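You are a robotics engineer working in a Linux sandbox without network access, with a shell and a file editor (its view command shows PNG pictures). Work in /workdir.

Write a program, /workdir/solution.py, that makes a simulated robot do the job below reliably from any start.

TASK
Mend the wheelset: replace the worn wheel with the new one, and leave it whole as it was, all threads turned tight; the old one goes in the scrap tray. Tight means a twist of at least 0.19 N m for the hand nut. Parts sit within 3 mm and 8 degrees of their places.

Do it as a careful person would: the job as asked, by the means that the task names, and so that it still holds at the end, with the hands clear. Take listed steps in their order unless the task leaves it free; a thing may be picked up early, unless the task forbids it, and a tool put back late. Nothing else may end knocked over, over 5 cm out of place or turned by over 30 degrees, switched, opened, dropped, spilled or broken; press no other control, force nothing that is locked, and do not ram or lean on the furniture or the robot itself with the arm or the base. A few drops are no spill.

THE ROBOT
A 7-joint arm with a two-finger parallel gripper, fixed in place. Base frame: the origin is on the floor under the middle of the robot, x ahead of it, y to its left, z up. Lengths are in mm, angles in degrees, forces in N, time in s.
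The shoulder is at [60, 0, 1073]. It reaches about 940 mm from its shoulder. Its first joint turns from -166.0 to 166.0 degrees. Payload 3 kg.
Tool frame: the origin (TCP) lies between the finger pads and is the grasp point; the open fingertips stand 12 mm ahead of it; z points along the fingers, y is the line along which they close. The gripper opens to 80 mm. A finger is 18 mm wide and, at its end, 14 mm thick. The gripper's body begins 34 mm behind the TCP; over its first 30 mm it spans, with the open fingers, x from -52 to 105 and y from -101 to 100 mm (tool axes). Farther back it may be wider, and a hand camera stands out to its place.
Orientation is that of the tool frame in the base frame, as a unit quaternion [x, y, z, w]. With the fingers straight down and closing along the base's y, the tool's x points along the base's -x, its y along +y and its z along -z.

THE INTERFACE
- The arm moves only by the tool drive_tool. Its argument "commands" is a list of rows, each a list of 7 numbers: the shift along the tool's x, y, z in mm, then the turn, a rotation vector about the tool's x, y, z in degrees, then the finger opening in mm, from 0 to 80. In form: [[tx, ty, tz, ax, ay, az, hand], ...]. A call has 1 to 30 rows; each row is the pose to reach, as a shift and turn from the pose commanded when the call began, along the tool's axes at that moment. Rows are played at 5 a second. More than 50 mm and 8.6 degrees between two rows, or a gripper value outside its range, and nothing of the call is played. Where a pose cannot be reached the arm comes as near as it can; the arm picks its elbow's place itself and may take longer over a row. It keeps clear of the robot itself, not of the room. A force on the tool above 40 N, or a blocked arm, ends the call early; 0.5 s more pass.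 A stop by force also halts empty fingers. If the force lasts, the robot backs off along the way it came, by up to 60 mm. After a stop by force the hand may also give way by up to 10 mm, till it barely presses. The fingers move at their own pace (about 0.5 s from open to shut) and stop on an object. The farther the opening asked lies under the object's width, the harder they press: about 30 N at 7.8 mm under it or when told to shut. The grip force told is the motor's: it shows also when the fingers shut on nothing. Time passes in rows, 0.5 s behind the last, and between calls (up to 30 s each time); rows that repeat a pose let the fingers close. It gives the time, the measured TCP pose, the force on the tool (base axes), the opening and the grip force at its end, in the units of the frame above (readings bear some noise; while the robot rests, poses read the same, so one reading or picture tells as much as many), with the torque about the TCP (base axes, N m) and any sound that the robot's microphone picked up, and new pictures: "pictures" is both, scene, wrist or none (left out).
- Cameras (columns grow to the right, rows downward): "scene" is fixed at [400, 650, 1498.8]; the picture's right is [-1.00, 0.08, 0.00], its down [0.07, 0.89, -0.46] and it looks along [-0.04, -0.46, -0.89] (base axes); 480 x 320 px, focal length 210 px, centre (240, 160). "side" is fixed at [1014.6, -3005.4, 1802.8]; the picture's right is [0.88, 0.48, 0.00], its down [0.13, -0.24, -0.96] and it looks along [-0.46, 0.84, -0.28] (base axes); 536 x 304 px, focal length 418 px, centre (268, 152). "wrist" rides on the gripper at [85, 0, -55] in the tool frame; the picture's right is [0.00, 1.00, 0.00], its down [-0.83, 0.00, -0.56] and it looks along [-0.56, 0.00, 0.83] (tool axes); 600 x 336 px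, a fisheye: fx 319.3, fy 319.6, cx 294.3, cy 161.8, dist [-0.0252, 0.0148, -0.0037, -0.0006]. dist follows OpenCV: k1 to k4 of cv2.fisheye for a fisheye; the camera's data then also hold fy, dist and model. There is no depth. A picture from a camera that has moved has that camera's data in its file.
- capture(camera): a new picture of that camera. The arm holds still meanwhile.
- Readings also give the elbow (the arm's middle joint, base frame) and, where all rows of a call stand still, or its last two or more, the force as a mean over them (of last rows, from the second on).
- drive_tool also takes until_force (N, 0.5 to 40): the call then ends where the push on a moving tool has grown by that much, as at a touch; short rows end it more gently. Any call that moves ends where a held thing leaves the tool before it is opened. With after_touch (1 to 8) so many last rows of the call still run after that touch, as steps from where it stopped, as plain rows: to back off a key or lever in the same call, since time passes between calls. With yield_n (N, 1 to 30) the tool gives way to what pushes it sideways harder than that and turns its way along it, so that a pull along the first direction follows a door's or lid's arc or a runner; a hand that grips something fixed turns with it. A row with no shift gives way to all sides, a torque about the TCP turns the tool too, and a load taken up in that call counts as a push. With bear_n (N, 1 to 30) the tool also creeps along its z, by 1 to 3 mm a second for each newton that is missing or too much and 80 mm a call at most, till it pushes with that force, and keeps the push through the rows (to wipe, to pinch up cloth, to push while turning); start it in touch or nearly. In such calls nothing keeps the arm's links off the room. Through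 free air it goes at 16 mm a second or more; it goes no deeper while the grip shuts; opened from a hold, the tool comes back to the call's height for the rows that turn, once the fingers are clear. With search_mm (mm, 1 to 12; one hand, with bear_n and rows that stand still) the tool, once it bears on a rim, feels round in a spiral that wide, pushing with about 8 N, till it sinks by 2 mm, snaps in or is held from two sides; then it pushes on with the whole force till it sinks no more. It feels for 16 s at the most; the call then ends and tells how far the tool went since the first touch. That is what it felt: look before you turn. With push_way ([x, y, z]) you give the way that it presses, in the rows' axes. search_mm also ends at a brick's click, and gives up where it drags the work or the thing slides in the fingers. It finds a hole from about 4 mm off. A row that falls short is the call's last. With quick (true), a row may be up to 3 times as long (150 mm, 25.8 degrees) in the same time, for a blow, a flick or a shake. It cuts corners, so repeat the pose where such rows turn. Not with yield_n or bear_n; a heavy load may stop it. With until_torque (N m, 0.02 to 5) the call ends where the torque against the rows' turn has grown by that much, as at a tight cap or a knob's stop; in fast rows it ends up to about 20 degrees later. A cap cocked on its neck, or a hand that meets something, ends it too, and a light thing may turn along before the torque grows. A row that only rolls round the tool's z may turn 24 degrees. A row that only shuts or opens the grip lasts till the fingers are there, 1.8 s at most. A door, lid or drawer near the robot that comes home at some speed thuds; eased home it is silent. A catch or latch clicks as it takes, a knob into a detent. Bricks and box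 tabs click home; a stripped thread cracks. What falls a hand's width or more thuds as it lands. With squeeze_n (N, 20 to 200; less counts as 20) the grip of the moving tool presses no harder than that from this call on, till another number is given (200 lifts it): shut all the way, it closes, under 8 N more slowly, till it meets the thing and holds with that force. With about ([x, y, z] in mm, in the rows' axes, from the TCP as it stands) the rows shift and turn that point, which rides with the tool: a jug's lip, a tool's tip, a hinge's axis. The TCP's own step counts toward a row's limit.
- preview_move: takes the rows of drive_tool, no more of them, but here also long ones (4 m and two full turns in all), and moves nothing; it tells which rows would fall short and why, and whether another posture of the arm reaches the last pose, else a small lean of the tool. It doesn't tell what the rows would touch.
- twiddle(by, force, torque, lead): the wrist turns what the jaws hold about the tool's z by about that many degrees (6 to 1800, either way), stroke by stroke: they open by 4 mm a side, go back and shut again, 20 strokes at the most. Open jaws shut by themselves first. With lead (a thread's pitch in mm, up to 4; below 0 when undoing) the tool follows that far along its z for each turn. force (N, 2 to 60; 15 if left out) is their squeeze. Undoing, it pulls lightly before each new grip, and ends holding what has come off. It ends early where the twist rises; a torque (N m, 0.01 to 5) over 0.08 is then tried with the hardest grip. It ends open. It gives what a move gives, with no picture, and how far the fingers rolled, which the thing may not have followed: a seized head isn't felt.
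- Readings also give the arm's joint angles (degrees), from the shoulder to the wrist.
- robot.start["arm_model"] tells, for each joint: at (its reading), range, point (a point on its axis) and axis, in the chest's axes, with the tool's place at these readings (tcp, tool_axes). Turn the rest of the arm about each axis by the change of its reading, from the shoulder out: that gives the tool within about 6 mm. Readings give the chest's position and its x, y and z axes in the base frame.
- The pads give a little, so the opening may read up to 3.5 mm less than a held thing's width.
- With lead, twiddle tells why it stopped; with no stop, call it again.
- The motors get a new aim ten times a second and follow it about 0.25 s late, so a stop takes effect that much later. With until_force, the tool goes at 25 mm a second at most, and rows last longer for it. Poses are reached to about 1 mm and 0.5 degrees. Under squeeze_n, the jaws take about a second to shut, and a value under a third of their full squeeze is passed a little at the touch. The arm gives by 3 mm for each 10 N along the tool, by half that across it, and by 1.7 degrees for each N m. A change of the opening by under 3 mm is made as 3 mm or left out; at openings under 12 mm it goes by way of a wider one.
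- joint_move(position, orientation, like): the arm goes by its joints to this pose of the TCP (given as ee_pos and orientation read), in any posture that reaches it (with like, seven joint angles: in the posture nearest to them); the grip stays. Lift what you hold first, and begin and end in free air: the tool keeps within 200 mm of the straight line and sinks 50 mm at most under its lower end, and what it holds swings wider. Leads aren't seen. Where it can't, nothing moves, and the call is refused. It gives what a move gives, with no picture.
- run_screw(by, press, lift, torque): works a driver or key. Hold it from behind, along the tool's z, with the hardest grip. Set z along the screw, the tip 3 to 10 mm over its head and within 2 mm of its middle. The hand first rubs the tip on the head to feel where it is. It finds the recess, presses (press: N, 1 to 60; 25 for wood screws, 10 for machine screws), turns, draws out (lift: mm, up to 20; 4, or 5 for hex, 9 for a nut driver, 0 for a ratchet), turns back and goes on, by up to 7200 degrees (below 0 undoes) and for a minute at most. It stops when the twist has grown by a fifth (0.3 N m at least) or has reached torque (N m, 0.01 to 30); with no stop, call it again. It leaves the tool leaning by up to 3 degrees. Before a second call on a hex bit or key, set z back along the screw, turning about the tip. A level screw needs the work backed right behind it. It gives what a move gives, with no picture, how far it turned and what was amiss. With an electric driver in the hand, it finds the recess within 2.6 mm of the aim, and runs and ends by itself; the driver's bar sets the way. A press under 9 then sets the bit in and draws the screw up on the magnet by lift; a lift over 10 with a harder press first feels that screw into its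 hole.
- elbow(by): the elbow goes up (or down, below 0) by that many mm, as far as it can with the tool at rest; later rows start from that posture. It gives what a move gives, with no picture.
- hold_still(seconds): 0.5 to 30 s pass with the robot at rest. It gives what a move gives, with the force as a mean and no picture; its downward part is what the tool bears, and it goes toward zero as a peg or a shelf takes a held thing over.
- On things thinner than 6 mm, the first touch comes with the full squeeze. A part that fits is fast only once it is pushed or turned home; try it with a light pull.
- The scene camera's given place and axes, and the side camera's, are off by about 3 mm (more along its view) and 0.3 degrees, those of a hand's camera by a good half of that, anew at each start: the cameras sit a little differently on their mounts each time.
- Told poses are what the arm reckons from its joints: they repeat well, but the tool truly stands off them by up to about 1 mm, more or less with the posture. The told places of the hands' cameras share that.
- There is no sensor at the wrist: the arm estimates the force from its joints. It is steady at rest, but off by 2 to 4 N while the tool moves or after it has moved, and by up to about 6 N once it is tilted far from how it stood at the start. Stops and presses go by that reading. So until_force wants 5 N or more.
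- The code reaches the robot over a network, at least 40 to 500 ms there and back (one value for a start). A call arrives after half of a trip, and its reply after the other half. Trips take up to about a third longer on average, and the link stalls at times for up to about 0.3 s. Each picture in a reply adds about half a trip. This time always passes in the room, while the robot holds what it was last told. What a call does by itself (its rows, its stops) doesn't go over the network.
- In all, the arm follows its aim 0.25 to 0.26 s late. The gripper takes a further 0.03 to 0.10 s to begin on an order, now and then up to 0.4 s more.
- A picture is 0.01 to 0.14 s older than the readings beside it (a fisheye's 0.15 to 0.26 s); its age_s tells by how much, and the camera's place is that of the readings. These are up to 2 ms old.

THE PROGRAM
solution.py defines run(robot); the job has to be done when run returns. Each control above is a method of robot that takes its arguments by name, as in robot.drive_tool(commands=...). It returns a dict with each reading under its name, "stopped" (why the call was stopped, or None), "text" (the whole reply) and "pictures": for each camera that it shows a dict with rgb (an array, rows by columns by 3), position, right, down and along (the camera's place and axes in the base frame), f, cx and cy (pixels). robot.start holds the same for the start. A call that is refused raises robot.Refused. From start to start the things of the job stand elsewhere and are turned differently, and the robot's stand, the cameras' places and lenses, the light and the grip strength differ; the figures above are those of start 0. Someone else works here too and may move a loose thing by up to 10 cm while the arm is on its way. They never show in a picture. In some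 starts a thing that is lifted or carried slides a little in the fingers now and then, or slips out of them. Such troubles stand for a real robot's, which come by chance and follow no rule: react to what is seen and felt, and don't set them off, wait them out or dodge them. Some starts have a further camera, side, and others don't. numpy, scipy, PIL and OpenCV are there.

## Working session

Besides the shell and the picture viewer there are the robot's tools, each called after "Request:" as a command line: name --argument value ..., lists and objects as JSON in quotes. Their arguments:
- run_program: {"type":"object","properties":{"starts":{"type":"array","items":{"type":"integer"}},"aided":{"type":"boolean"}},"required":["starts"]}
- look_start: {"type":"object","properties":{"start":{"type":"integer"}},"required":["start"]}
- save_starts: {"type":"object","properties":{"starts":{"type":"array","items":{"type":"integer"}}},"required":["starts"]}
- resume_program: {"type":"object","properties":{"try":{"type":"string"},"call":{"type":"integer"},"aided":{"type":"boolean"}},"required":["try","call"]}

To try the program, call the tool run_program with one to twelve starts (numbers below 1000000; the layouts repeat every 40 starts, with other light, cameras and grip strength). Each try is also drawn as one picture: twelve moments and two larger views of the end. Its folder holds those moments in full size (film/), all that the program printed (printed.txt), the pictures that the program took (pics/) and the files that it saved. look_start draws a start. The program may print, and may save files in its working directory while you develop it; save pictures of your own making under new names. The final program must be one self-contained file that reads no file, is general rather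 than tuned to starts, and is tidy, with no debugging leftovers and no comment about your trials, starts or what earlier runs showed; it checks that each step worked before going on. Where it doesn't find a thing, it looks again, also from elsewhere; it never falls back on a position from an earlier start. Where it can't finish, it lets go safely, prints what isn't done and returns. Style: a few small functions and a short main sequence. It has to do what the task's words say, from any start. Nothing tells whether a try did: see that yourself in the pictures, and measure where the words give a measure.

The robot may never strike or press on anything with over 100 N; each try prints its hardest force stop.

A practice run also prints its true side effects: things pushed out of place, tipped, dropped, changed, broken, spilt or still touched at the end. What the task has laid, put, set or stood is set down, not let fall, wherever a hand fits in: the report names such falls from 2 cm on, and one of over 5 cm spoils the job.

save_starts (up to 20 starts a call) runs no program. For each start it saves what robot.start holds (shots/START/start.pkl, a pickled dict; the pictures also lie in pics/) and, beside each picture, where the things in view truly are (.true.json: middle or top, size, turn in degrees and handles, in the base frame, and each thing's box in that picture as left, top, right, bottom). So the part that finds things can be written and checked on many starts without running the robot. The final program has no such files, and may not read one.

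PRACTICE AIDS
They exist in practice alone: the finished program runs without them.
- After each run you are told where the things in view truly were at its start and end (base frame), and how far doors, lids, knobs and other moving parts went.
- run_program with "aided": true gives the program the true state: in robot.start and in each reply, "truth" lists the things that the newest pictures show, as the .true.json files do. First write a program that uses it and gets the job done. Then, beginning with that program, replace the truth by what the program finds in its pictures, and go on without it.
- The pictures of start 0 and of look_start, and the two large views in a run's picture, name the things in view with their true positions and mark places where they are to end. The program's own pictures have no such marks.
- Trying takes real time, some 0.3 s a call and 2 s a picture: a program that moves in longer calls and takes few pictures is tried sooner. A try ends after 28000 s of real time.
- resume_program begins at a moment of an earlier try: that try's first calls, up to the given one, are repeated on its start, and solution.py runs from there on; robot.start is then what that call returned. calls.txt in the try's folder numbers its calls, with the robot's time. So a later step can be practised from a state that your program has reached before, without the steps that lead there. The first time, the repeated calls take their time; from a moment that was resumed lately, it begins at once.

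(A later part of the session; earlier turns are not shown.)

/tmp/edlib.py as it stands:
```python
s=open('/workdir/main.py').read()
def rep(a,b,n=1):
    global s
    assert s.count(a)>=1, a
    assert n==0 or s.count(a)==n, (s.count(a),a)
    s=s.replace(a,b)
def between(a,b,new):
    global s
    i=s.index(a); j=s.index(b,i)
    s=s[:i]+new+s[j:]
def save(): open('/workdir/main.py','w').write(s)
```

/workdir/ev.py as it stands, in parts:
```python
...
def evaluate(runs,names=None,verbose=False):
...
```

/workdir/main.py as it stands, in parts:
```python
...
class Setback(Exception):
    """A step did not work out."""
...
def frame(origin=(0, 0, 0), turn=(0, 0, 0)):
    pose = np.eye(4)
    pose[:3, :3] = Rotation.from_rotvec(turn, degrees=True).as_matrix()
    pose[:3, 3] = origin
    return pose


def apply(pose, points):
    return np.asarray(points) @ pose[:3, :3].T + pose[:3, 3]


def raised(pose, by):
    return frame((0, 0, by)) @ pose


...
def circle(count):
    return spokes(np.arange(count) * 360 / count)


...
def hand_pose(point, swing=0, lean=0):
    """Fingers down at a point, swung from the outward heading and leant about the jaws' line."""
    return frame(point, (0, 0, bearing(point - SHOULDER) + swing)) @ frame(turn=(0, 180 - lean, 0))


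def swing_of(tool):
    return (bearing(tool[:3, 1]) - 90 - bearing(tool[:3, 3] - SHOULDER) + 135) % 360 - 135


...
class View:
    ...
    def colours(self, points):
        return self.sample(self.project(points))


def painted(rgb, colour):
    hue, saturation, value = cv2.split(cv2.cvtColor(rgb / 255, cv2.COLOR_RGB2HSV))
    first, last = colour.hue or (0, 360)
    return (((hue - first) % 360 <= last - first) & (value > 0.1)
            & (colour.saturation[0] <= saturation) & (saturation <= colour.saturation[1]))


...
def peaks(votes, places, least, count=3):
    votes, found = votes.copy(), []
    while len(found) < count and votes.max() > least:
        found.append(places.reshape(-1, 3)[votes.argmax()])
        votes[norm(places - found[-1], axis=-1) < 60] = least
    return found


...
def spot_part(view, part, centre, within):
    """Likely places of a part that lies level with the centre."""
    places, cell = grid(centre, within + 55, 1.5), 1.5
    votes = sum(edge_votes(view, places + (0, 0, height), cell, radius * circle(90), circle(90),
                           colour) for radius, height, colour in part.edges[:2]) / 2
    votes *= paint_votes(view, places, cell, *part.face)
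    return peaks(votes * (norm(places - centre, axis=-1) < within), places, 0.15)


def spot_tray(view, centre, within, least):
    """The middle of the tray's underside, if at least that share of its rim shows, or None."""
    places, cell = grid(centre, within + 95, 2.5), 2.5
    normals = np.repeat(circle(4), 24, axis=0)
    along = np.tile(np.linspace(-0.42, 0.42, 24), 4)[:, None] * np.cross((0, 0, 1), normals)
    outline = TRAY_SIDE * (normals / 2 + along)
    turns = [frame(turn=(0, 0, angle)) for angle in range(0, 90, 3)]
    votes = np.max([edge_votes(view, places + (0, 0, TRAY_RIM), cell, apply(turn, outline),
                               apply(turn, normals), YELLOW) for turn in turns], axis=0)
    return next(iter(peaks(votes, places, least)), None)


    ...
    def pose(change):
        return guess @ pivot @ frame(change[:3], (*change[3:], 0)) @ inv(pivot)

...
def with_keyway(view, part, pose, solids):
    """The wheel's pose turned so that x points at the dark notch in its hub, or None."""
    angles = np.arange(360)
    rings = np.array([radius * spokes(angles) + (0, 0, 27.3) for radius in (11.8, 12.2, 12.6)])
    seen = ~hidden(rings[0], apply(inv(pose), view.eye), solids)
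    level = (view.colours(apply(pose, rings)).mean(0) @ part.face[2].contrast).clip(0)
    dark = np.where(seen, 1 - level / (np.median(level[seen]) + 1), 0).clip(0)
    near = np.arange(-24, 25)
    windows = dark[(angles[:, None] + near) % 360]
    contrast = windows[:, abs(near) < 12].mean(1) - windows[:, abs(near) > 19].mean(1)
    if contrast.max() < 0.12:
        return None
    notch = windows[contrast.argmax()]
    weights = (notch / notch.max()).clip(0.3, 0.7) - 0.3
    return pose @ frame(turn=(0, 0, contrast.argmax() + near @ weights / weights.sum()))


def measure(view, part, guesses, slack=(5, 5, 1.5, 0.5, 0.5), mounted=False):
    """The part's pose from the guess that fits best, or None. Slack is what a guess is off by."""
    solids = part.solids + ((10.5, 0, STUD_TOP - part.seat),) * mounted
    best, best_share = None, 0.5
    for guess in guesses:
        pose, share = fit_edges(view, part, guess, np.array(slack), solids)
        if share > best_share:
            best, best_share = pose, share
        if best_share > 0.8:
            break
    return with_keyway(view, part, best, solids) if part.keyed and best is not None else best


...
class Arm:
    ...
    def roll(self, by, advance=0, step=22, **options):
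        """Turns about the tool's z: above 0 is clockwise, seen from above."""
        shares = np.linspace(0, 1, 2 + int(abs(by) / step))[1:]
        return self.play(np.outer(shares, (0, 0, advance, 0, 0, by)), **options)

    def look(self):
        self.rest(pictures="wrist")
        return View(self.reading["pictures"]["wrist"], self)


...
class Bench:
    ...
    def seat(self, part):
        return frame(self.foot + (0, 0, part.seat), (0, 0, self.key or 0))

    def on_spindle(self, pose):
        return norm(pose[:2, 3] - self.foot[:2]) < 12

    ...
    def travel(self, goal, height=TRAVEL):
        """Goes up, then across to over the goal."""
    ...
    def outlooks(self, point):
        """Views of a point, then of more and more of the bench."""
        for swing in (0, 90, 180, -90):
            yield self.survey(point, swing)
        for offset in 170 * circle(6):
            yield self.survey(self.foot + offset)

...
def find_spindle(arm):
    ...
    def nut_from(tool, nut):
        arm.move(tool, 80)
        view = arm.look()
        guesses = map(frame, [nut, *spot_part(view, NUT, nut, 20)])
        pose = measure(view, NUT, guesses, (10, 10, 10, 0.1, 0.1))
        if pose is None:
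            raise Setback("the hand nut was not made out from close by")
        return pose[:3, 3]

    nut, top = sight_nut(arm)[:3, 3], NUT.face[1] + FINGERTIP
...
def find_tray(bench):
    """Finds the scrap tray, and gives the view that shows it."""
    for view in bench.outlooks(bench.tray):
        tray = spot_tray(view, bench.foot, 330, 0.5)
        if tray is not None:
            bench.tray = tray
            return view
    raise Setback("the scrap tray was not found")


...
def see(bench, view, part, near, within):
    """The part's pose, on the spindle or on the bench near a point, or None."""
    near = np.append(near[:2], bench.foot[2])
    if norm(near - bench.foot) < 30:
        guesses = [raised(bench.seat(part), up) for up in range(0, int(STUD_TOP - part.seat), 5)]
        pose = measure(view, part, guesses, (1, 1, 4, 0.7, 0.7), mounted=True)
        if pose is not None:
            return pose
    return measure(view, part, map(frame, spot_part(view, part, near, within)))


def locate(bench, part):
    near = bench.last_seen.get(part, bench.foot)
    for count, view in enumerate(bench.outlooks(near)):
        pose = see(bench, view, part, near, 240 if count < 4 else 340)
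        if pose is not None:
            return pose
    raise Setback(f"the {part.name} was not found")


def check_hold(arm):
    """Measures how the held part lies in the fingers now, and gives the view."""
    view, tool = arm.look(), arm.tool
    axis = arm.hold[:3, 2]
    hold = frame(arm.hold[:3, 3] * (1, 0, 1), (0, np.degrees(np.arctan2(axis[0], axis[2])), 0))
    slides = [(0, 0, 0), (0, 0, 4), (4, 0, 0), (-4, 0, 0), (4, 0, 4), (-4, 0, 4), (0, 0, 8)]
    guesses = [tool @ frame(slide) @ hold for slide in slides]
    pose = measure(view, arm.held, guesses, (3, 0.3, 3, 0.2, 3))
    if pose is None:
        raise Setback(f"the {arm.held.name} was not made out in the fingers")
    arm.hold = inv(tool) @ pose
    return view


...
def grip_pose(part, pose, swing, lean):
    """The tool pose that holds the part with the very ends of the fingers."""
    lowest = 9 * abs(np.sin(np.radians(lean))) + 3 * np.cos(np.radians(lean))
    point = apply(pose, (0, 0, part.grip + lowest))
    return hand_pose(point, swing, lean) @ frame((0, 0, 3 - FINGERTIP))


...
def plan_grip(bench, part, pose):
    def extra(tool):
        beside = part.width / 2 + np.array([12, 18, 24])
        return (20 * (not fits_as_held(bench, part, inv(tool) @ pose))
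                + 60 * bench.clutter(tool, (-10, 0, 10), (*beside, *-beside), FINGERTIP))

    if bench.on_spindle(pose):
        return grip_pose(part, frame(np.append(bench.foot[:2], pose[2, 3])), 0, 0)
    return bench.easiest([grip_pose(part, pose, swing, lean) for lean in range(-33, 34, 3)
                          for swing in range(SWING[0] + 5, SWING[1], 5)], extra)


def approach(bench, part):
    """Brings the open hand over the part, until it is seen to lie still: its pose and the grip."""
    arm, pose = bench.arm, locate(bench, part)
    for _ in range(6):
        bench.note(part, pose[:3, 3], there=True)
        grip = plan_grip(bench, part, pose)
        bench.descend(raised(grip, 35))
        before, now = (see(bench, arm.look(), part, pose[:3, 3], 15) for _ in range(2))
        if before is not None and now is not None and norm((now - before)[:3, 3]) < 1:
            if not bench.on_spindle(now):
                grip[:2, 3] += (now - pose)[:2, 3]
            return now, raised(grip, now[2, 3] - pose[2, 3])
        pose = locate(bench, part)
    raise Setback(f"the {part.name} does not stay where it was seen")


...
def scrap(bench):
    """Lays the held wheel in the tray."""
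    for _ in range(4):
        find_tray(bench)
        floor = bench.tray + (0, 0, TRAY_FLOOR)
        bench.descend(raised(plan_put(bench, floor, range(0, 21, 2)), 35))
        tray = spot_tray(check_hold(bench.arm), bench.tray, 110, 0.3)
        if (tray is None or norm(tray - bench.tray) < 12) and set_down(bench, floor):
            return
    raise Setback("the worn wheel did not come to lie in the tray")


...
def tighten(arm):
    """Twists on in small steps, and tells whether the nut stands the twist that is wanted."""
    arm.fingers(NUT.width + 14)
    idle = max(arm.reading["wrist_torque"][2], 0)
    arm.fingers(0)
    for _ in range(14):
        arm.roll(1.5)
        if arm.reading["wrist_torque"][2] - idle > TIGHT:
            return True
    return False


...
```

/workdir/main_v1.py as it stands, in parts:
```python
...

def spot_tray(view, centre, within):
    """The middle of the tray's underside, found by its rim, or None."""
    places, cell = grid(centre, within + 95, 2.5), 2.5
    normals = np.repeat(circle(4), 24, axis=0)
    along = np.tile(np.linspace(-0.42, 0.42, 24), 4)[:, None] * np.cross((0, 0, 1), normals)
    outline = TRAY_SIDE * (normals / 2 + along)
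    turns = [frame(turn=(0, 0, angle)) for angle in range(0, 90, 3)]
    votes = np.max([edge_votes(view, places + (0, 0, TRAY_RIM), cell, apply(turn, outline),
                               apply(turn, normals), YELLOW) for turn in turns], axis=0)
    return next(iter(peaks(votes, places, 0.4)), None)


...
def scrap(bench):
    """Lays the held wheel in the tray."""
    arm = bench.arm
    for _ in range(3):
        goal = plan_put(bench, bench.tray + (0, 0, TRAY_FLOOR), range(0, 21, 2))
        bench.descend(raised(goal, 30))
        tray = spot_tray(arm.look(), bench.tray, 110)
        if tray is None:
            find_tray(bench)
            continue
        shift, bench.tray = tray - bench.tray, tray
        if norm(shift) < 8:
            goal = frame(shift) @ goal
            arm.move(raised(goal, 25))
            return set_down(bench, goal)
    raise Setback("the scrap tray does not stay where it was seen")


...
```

```bash
cd /workdir && cat > /tmp/ed.py <<'E'
exec(open('/tmp/edlib.py').read())
rep('def spot_tray(view, centre, within, least):','def spot_tray(view, centre, within):')
rep('if at least that share of its rim shows, or None."""','found by its rim, or None."""')
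rep('peaks(votes, places, least)), None)','peaks(votes, places, 0.3 if view.arm.held else 0.5)), None)')
rep('spot_tray(view, bench.foot, 330, 0.5)','spot_tray(view, bench.foot, 300)')
rep('bench.tray, 110, 0.3)','bench.tray, 110)')
rep('places, 0.15)','places, 0.25)')
rep('''        if share > best_share:
''','''        radius, height, colour = part.face
        face = view.colours(apply(pose, [radius * circle(36) + (0, 0, height)]))
        if share > best_share and painted(face, colour).mean() > 0.3:
''')
rep('''    level = (view.colours(apply(pose, rings)).mean(0) @ part.face[2].contrast).clip(0)
''','''    rgb = view.colours(apply(pose, rings)).mean(0)
    level = rgb.max(-1) + rgb @ part.face[2].contrast
''')
rep('''    if pose is None:
        raise Setback(f"the {arm.held.name} was not made out in the fingers")
    arm.hold = inv(tool) @ pose
''','''    if pose is not None:
        arm.hold = inv(tool) @ pose
''')
between('def locate(bench, part):','def check_hold','''def locate(bench, part):
    """The part's pose, agreed on by two viewpoints so that a printed picture can't pass for it."""
    near = bench.last_seen.get(part, bench.foot)
    for count, view in enumerate(bench.outlooks(near)):
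        first = see(bench, view, part, near, 240 if count < 4 else 340)
        if first is not None:
            bench.travel(hand_pose(first[:3, 3], swing_of(bench.arm.tool)))
            second = see(bench, bench.arm.look(), part, first[:3, 3], 15)
            if second is not None and norm((second - first)[:2, 3]) < 5:
                return second
    raise Setback(f"the {part.name} was not found")


''')
rep('''        return grip_pose(part, frame(np.append(bench.foot[:2], pose[2, 3])), 0, 0)
''','''        proud = pose[2, 3] - bench.seat(part)[2, 3]
        return grip_pose(part, raised(bench.seat(part), proud if proud > 5 else 0), 0, 0)
''')
rep('''            if not bench.on_spindle(now):
                grip[:2, 3] += (now - pose)[:2, 3]
            return now, raised(grip, now[2, 3] - pose[2, 3])
''','''            return now, grip if bench.on_spindle(now) else frame((now - pose)[:3, 3]) @ grip
''')
save()
E
python3 /tmp/ed.py; python3 - <<'E'
import sys; sys.path.insert(0,'/workdir')
from ev import *
evaluate(['012_start2','012_start5','012_start16','012_start19'],('new wheel','polishing wheel'))
E
grep -h -A14 '>> tighten' runs/012_start*/log.txt | cut -c1-150 | head -70; grep -h -c wiggle runs/012*/log.txt
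```

```text
new wheel       held         n   8 share min 0.85 med 0.95 | xy mean 0.57 max 0.93 | z max 1.14 | key mean 1.0 max 3.3 012_start16:84 012_start2:42 012_start5:37
new wheel       held-leant   n  19 share min 0.86 med 0.91 | xy mean 0.50 max 0.81 | z max 1.05 | key mean 9.4 max 99.0 012_start16:53 012_start16:47 012_start16:43
new wheel       lying        n  17 share min 0.84 med 0.96 | xy mean 0.60 max 1.23 | z max 0.99 | key mean 1.0 max 2.1 012_start19:40 012_start19:43 012_start2:39
new wheel       lying-leant  n   3 share min 0.81 med 0.91 | xy mean 0.39 max 0.41 | z max 0.60 | key mean 1.9 max 2.3 012_start16:42 012_start16:41 012_start16:41
new wheel       mounted      n   4 share min 0.92 med 0.92 | xy mean 0.50 max 0.83 | z max 0.54 | key mean 1.1 max 2.2 012_start2:43 012_start5:38 012_start5:38
polishing wheel mounted      n   8 share min 0.86 med 0.88 | xy mean 0.64 max 1.13 | z max 0.64 | key mean 0.4 max 0.8 012_start19:39 012_start5:30 012_start2:36
 927.4 >> tighten
 928.6 #474 rows 1 {'squeeze_n': 200} p [723.3, 309.4, 882.9] sw -87.7 tilt 0.1 F [-1.5, -0.7, -1.1] Tz 0.11 w 57.4 g 0.1 j [ 32  45 -10  79   8  55  
 930.4 #475 rows 1 {'squeeze_n': 200} p [723.4, 309.4, 883.0] sw -87.7 tilt 0.1 F [-1.7, -0.7, -1.0] Tz 0.13 w 42.2 g 39.9 j [ 32  45 -10  79   8  55 
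 931.5 #476 rows 1 {} p [723.4, 309.4, 883.0] sw -87.7 tilt 0.1 F [-1.3, -1.2, -1.0] Tz 0.97 w 42.2 g 40.4 j [ 32  45 -10  79   8  55  83] 
 931.5   -> tighten True
 931.5 >> check_seated hand nut
 932.8 #477 rows 1 {'squeeze_n': 200} p [723.1, 309.6, 883.0] sw -89.0 tilt 0.1 F [-0.5, -0.8, -0.6] Tz 0.12 w 80.0 g 0.0 j [ 32  45 -10  79   8  55  
 934.2 #478 rows 3 {} p [722.9, 309.5, 918.2] sw -89.0 tilt 0.1 F [-0.3, -1.3, -0.5] Tz -0.03 w 80.0 g 0.0 j [ 32  42 -10  79   8  59  84] 
 935.5 #479 rows 2 {'pictures': 'wrist'} p [723.0, 309.5, 918.3] sw -89.0 tilt 0.1 F [-0.3, -1.1, 0.0] Tz -0.04 w 80.0 g 0.1 j [ 32  42 -10  79   8  5
 935.5   VIEW 100
 935.5   MEASURE hand nut  [0.89] [722.91 309.95 866.8 ] tilt 0.3 x -179.1 TRUE [723.0, 310.0, 878.0] tilt 0 key 175.0 ERR [-0.03 -0.05  0.8 ] 0.3
 935.5 PRINT the wheel set is mended
 935.5 >> let_go
 936.7 #480 rows 1 {'squeeze_n': 200} p [723.0, 309.5, 918.3] sw -89.0 tilt 0.1 F [-0.3, -1.1, 0.1] Tz -0.04 w 80.0 g 0.0 j [ 32  42 -10  79   8  59  
 937.9 #481 rows 1 {} p [723.5, 309.6, 935.4] sw -89.0 tilt 0.1 F [-0.8, -2.9, 0.4] Tz 0.06 w 80.0 g 0.1 j [ 33  41 -10  78   8  60  84] 
--
 590.2 >> tighten
 591.0 #327 rows 1 {'squeeze_n': 200} p [221.1, 659.6, 882.0] sw -6.6 tilt 0.2 F [-1.4, -0.5, -0.2] Tz 0.1 w 57.0 g 0.1 j [75 35  0 96  0 48  6] 
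 592.5 #328 rows 1 {'squeeze_n': 200} p [221.1, 659.7, 882.0] sw -6.6 tilt 0.1 F [-1.5, -0.6, -0.2] Tz 0.08 w 42.5 g 26.2 j [75 35  0 96  0 48  6] 
 593.3 #329 rows 1 {} p [221.1, 659.7, 882.0] sw -8.0 tilt 0.1 F [-1.0, -0.8, -1.0] Tz 0.04 w 42.5 g 25.7 j [76 35  0 96  0 48  8] 
 594.1 #330 rows 1 {} p [221.1, 659.7, 882.0] sw -9.5 tilt 0.1 F [-0.7, -0.8, -1.3] Tz 0.07 w 42.5 g 26.0 j [76 35  0 96  0 48  9] 
 595.0 #331 rows 1 {} p [221.1, 659.7, 882.0] sw -11.0 tilt 0.2 F [-0.2, -0.2, -0.3] Tz 0.02 w 42.5 g 26.0 j [76 35  0 96  0 48 11] 
 595.8 #332 rows 1 {} p [221.1, 659.7, 882.0] sw -12.5 tilt 0.1 F [-0.8, -0.4, -0.1] Tz 0.01 w 42.5 g 26.4 j [76 35  0 96  0 48 12] 
 596.6 #333 rows 1 {} p [221.1, 659.7, 882.0] sw -14.1 tilt 0.1 F [-0.5, -0.4, 0.3] Tz 0.03 w 42.5 g 26.3 j [77 35  0 96  0 48 13] 
 597.4 #334 rows 1 {} p [221.1, 659.7, 882.0] sw -15.6 tilt 0.2 F [-0.8, -1.4, 0.5] Tz 0.07 w 42.5 g 26.3 j [77 35 -1 96  0 48 15] 
 598.2 #335 rows 1 {} p [221.1, 659.7, 882.0] sw -17.1 tilt 0.1 F [-1.3, -1.6, 1.3] Tz 0.07 w 42.5 g 25.4 j [77 35 -1 96  0 48 16] 
 599.0 #336 rows 1 {} p [221.1, 659.7, 882.0] sw -18.6 tilt 0.1 F [-1.3, -1.5, 1.4] Tz 0.06 w 42.5 g 26.1 j [77 35 -1 96  1 48 18] 
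 599.8 #337 rows 1 {} p [221.1, 659.6, 882.0] sw -20.2 tilt 0.1 F [-1.2, -1.7, 0.6] Tz 0.1 w 42.5 g 26.8 j [77 35 -1 96  1 48 19] 
 600.6 #338 rows 1 {} p [221.1, 659.6, 882.0] sw -21.5 tilt 0.1 F [-1.4, -1.8, -0.6] Tz 0.09 w 42.5 g 26.1 j [78 35 -2 96  1 48 20] 
 601.5 #339 rows 1 {} p [221.1, 659.6, 882.0] sw -23.0 tilt 0.1 F [-0.8, -1.6, 0.4] Tz 0.13 w 42.5 g 25.9 j [78 35 -2 96  1 48 22] 
 602.3 #340 rows 1 {} p [221.1, 659.6, 881.9] sw -24.6 tilt 0.3 F [-1.9, -1.4, -0.4] Tz 0.12 w 42.5 g 26.0 j [78 35 -2 96  1 48 23] 
--
 612.7 >> tighten
 613.7 #349 rows 1 {'squeeze_n': 200} p [221.3, 659.7, 882.1] sw 124.7 tilt 0.0 F [-1.2, -2.2, 0.2] Tz 0.07 w 56.6 g 0.2 j [  54   38   25   95  -20  
 615.2 #350 rows 1 {'squeeze_n': 200} p [221.3, 659.8, 882.2] sw 124.7 tilt 0.0 F [-1.1, -1.9, 0.4] Tz 0.06 w 41.8 g 26.2 j [  54   38   25   95  -20 
 616.0 #351 rows 1 {} p [221.3, 659.8, 882.2] sw 123.9 tilt 0.0 F [-0.9, -1.9, 1.6] Tz 0.4 w 41.8 g 26.3 j [  54   38   25   95  -20   50 -112] 
 616.9 #352 rows 1 {} p [221.3, 659.8, 882.1] sw 122.5 tilt 0.0 F [-1.3, -2.0, 0.8] Tz 0.34 w 41.8 g 26.0 j [  54   38   24   95  -19   50 -110] 
 617.7 #353 rows 1 {} p [221.3, 659.7, 882.1] sw 121.0 tilt 0.0 F [-1.0, -2.1, 1.3] Tz 0.27 w 41.8 g 25.8 j [  55   38   24   95  -19   50 -109] 
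 618.5 #354 rows 1 {} p [221.3, 659.7, 882.1] sw 119.7 tilt 0.0 F [-1.0, -1.2, 0.8] Tz 0.26 w 41.8 g 25.7 j [  55   38   24   95  -19   50 -108] 
 619.3 #355 rows 1 {} p [221.2, 659.7, 882.1] sw 118.9 tilt 0.1 F [-0.5, -1.7, 0.9] Tz 0.76 w 41.8 g 25.8 j [  55   38   24   96  -19   50 -107] 
 619.3   -> tighten True
 619.3 >> check_seated hand nut
 620.3 #356 rows 1 {'squeeze_n': 200} p [221.1, 659.7, 882.1] sw 117.3 tilt 0.0 F [-0.9, -0.8, 1.0] Tz -0.1 w 79.5 g 0.0 j [  55   38   24   96  -19  
 621.5 #357 rows 3 {} p [221.1, 659.6, 917.5] sw 117.3 tilt 0.1 F [-1.0, 0.2, -2.1] Tz -0.18 w 79.5 g 0.1 j [  54   34   25   95  -17   53 -106] 
 622.5 #358 rows 2 {'pictures': 'wrist'} p [221.0, 659.6, 917.2] sw 117.3 tilt 0.1 F [-0.9, 0.4, -1.9] Tz -0.18 w 79.5 g 0.0 j [  54   35   25   95  -
 622.5   VIEW 60
 622.5   MEASURE hand nut  [0.97] [220.83 659.6  866.37] tilt 0.2 x -134.1 TRUE [221.0, 660.0, 878.0] tilt 0 key -110.0 ERR [-0.21 -0.37  0.37] 0.2
--
 583.6 >> tighten
 584.5 #331 rows 1 {'squeeze_n': 200} p [644.4, 306.0, 881.1] sw 177.7 tilt 0.2 F [-0.7, -2.1, -0.3] Tz 0.03 w 57.4 g 0.0 j [  -7   40   39  100  -32 
 586.1 #332 rows 1 {'squeeze_n': 200} p [644.4, 306.0, 881.1] sw 177.7 tilt 0.1 F [-1.1, -2.2, -0.5] Tz 0.04 w 43.4 g 27.1 j [  -7   40   39  100  -32
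 586.9 #333 rows 1 {} p [644.4, 306.0, 881.1] sw 176.6 tilt 0.1 F [-0.3, -2.1, -1.1] Tz 0.32 w 43.4 g 27.1 j [  -6   40   39  100  -31   51 -157] 
 587.8 #334 rows 1 {} p [644.4, 306.0, 881.1] sw 175.3 tilt 0.1 F [0.1, -2.7, -0.8] Tz 0.32 w 43.4 g 27.6 j [  -6   40   39  100  -31   51 -156] 
 588.6 #335 rows 1 {} p [644.4, 306.1, 881.1] sw 173.8 tilt 0.2 F [0.3, -3.1, 0.0] Tz 0.37 w 43.4 g 27.3 j [  -6   39   39  100  -31   51 -154] 
 589.5 #336 rows 1 {} p [644.4, 306.1, 881.1] sw 172.5 tilt 0.2 F [0.7, -2.9, -0.9] Tz 0.39 w 43.4 g 27.0 j [  -6   39   38  100  -31   51 -153] 
 590.4 #337 rows 1 {} p [644.4, 306.1, 881.1] sw 170.8 tilt 0.2 F [0.9, -1.5, -1.4] Tz 0.42 w 43.4 g 27.1 j [  -6   39   38  100  -31   51 -152] 
 591.2 #338 rows 1 {} p [644.4, 306.1, 881.1] sw 169.3 tilt 0.3 F [0.3, -1.6, 0.1] Tz 0.38 w 43.4 g 26.5 j [  -5   39   38  100  -30   51 -150] 
 592.1 #339 rows 1 {} p [644.4, 306.1, 881.1] sw 167.8 tilt 0.2 F [0.5, -1.9, -0.9] Tz 0.33 w 43.4 g 27.1 j [  -5   39   38  100  -30   51 -149] 
 593.0 #340 rows 1 {} p [644.4, 306.2, 881.1] sw 166.9 tilt 0.3 F [1.3, -2.0, -1.2] Tz 0.72 w 43.6 g 27.2 j [  -5   39   38  100  -30   51 -148] 
 593.0   -> tighten True
 593.0 >> check_seated hand nut
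 594.0 #341 rows 1 {'squeeze_n': 200} p [644.4, 306.3, 881.1] sw 165.4 tilt 0.3 F [0.7, -0.5, -0.6] Tz 0.0 w 79.9 g 0.0 j [  -5   39   37  100  -30   
 595.3 #342 rows 3 {} p [644.8, 305.9, 916.4] sw 165.5 tilt 0.2 F [0.8, -1.2, 0.2] Tz -0.03 w 79.9 g 0.1 j [  -6   36   39   99  -27   54 -148] 
--
 541.1 >> tighten
 542.1 #321 rows 1 {'squeeze_n': 200} p [190.7, 722.6, 885.1] sw 167.0 tilt 0.3 F [-0.3, -0.9, 1.1] Tz -0.02 w 57.3 g 0.0 j [  48   55   45   76  -40 
 543.2 #322 rows 1 {'squeeze_n': 200} p [190.7, 722.6, 885.2] sw 167.0 tilt 0.3 F [-0.2, -0.9, 1.0] Tz -0.01 w 41.9 g 26.2 j [  48   55   45   76  -40
 544.0 #323 rows 1 {} p [190.7, 722.6, 885.2] sw 166.6 tilt 0.3 F [1.3, -0.4, 1.5] Tz 0.66 w 41.9 g 25.8 j [  48   55   45   76  -40   64 -147] 
 544.0   -> tighten True
 544.0 >> check_seated hand nut
0
0
1
0
```

```bash
cd /workdir && cat > /tmp/ed.py <<'E'
exec(open('/tmp/edlib.py').read())
rep('''    for _ in range(14):
        arm.roll(1.5)''','''    for _ in range(22):
        arm.roll(0.8)''')
save()
E
python3 /tmp/ed.py; cat main.py debug.py > solution.py
```

```text
(no output)
```

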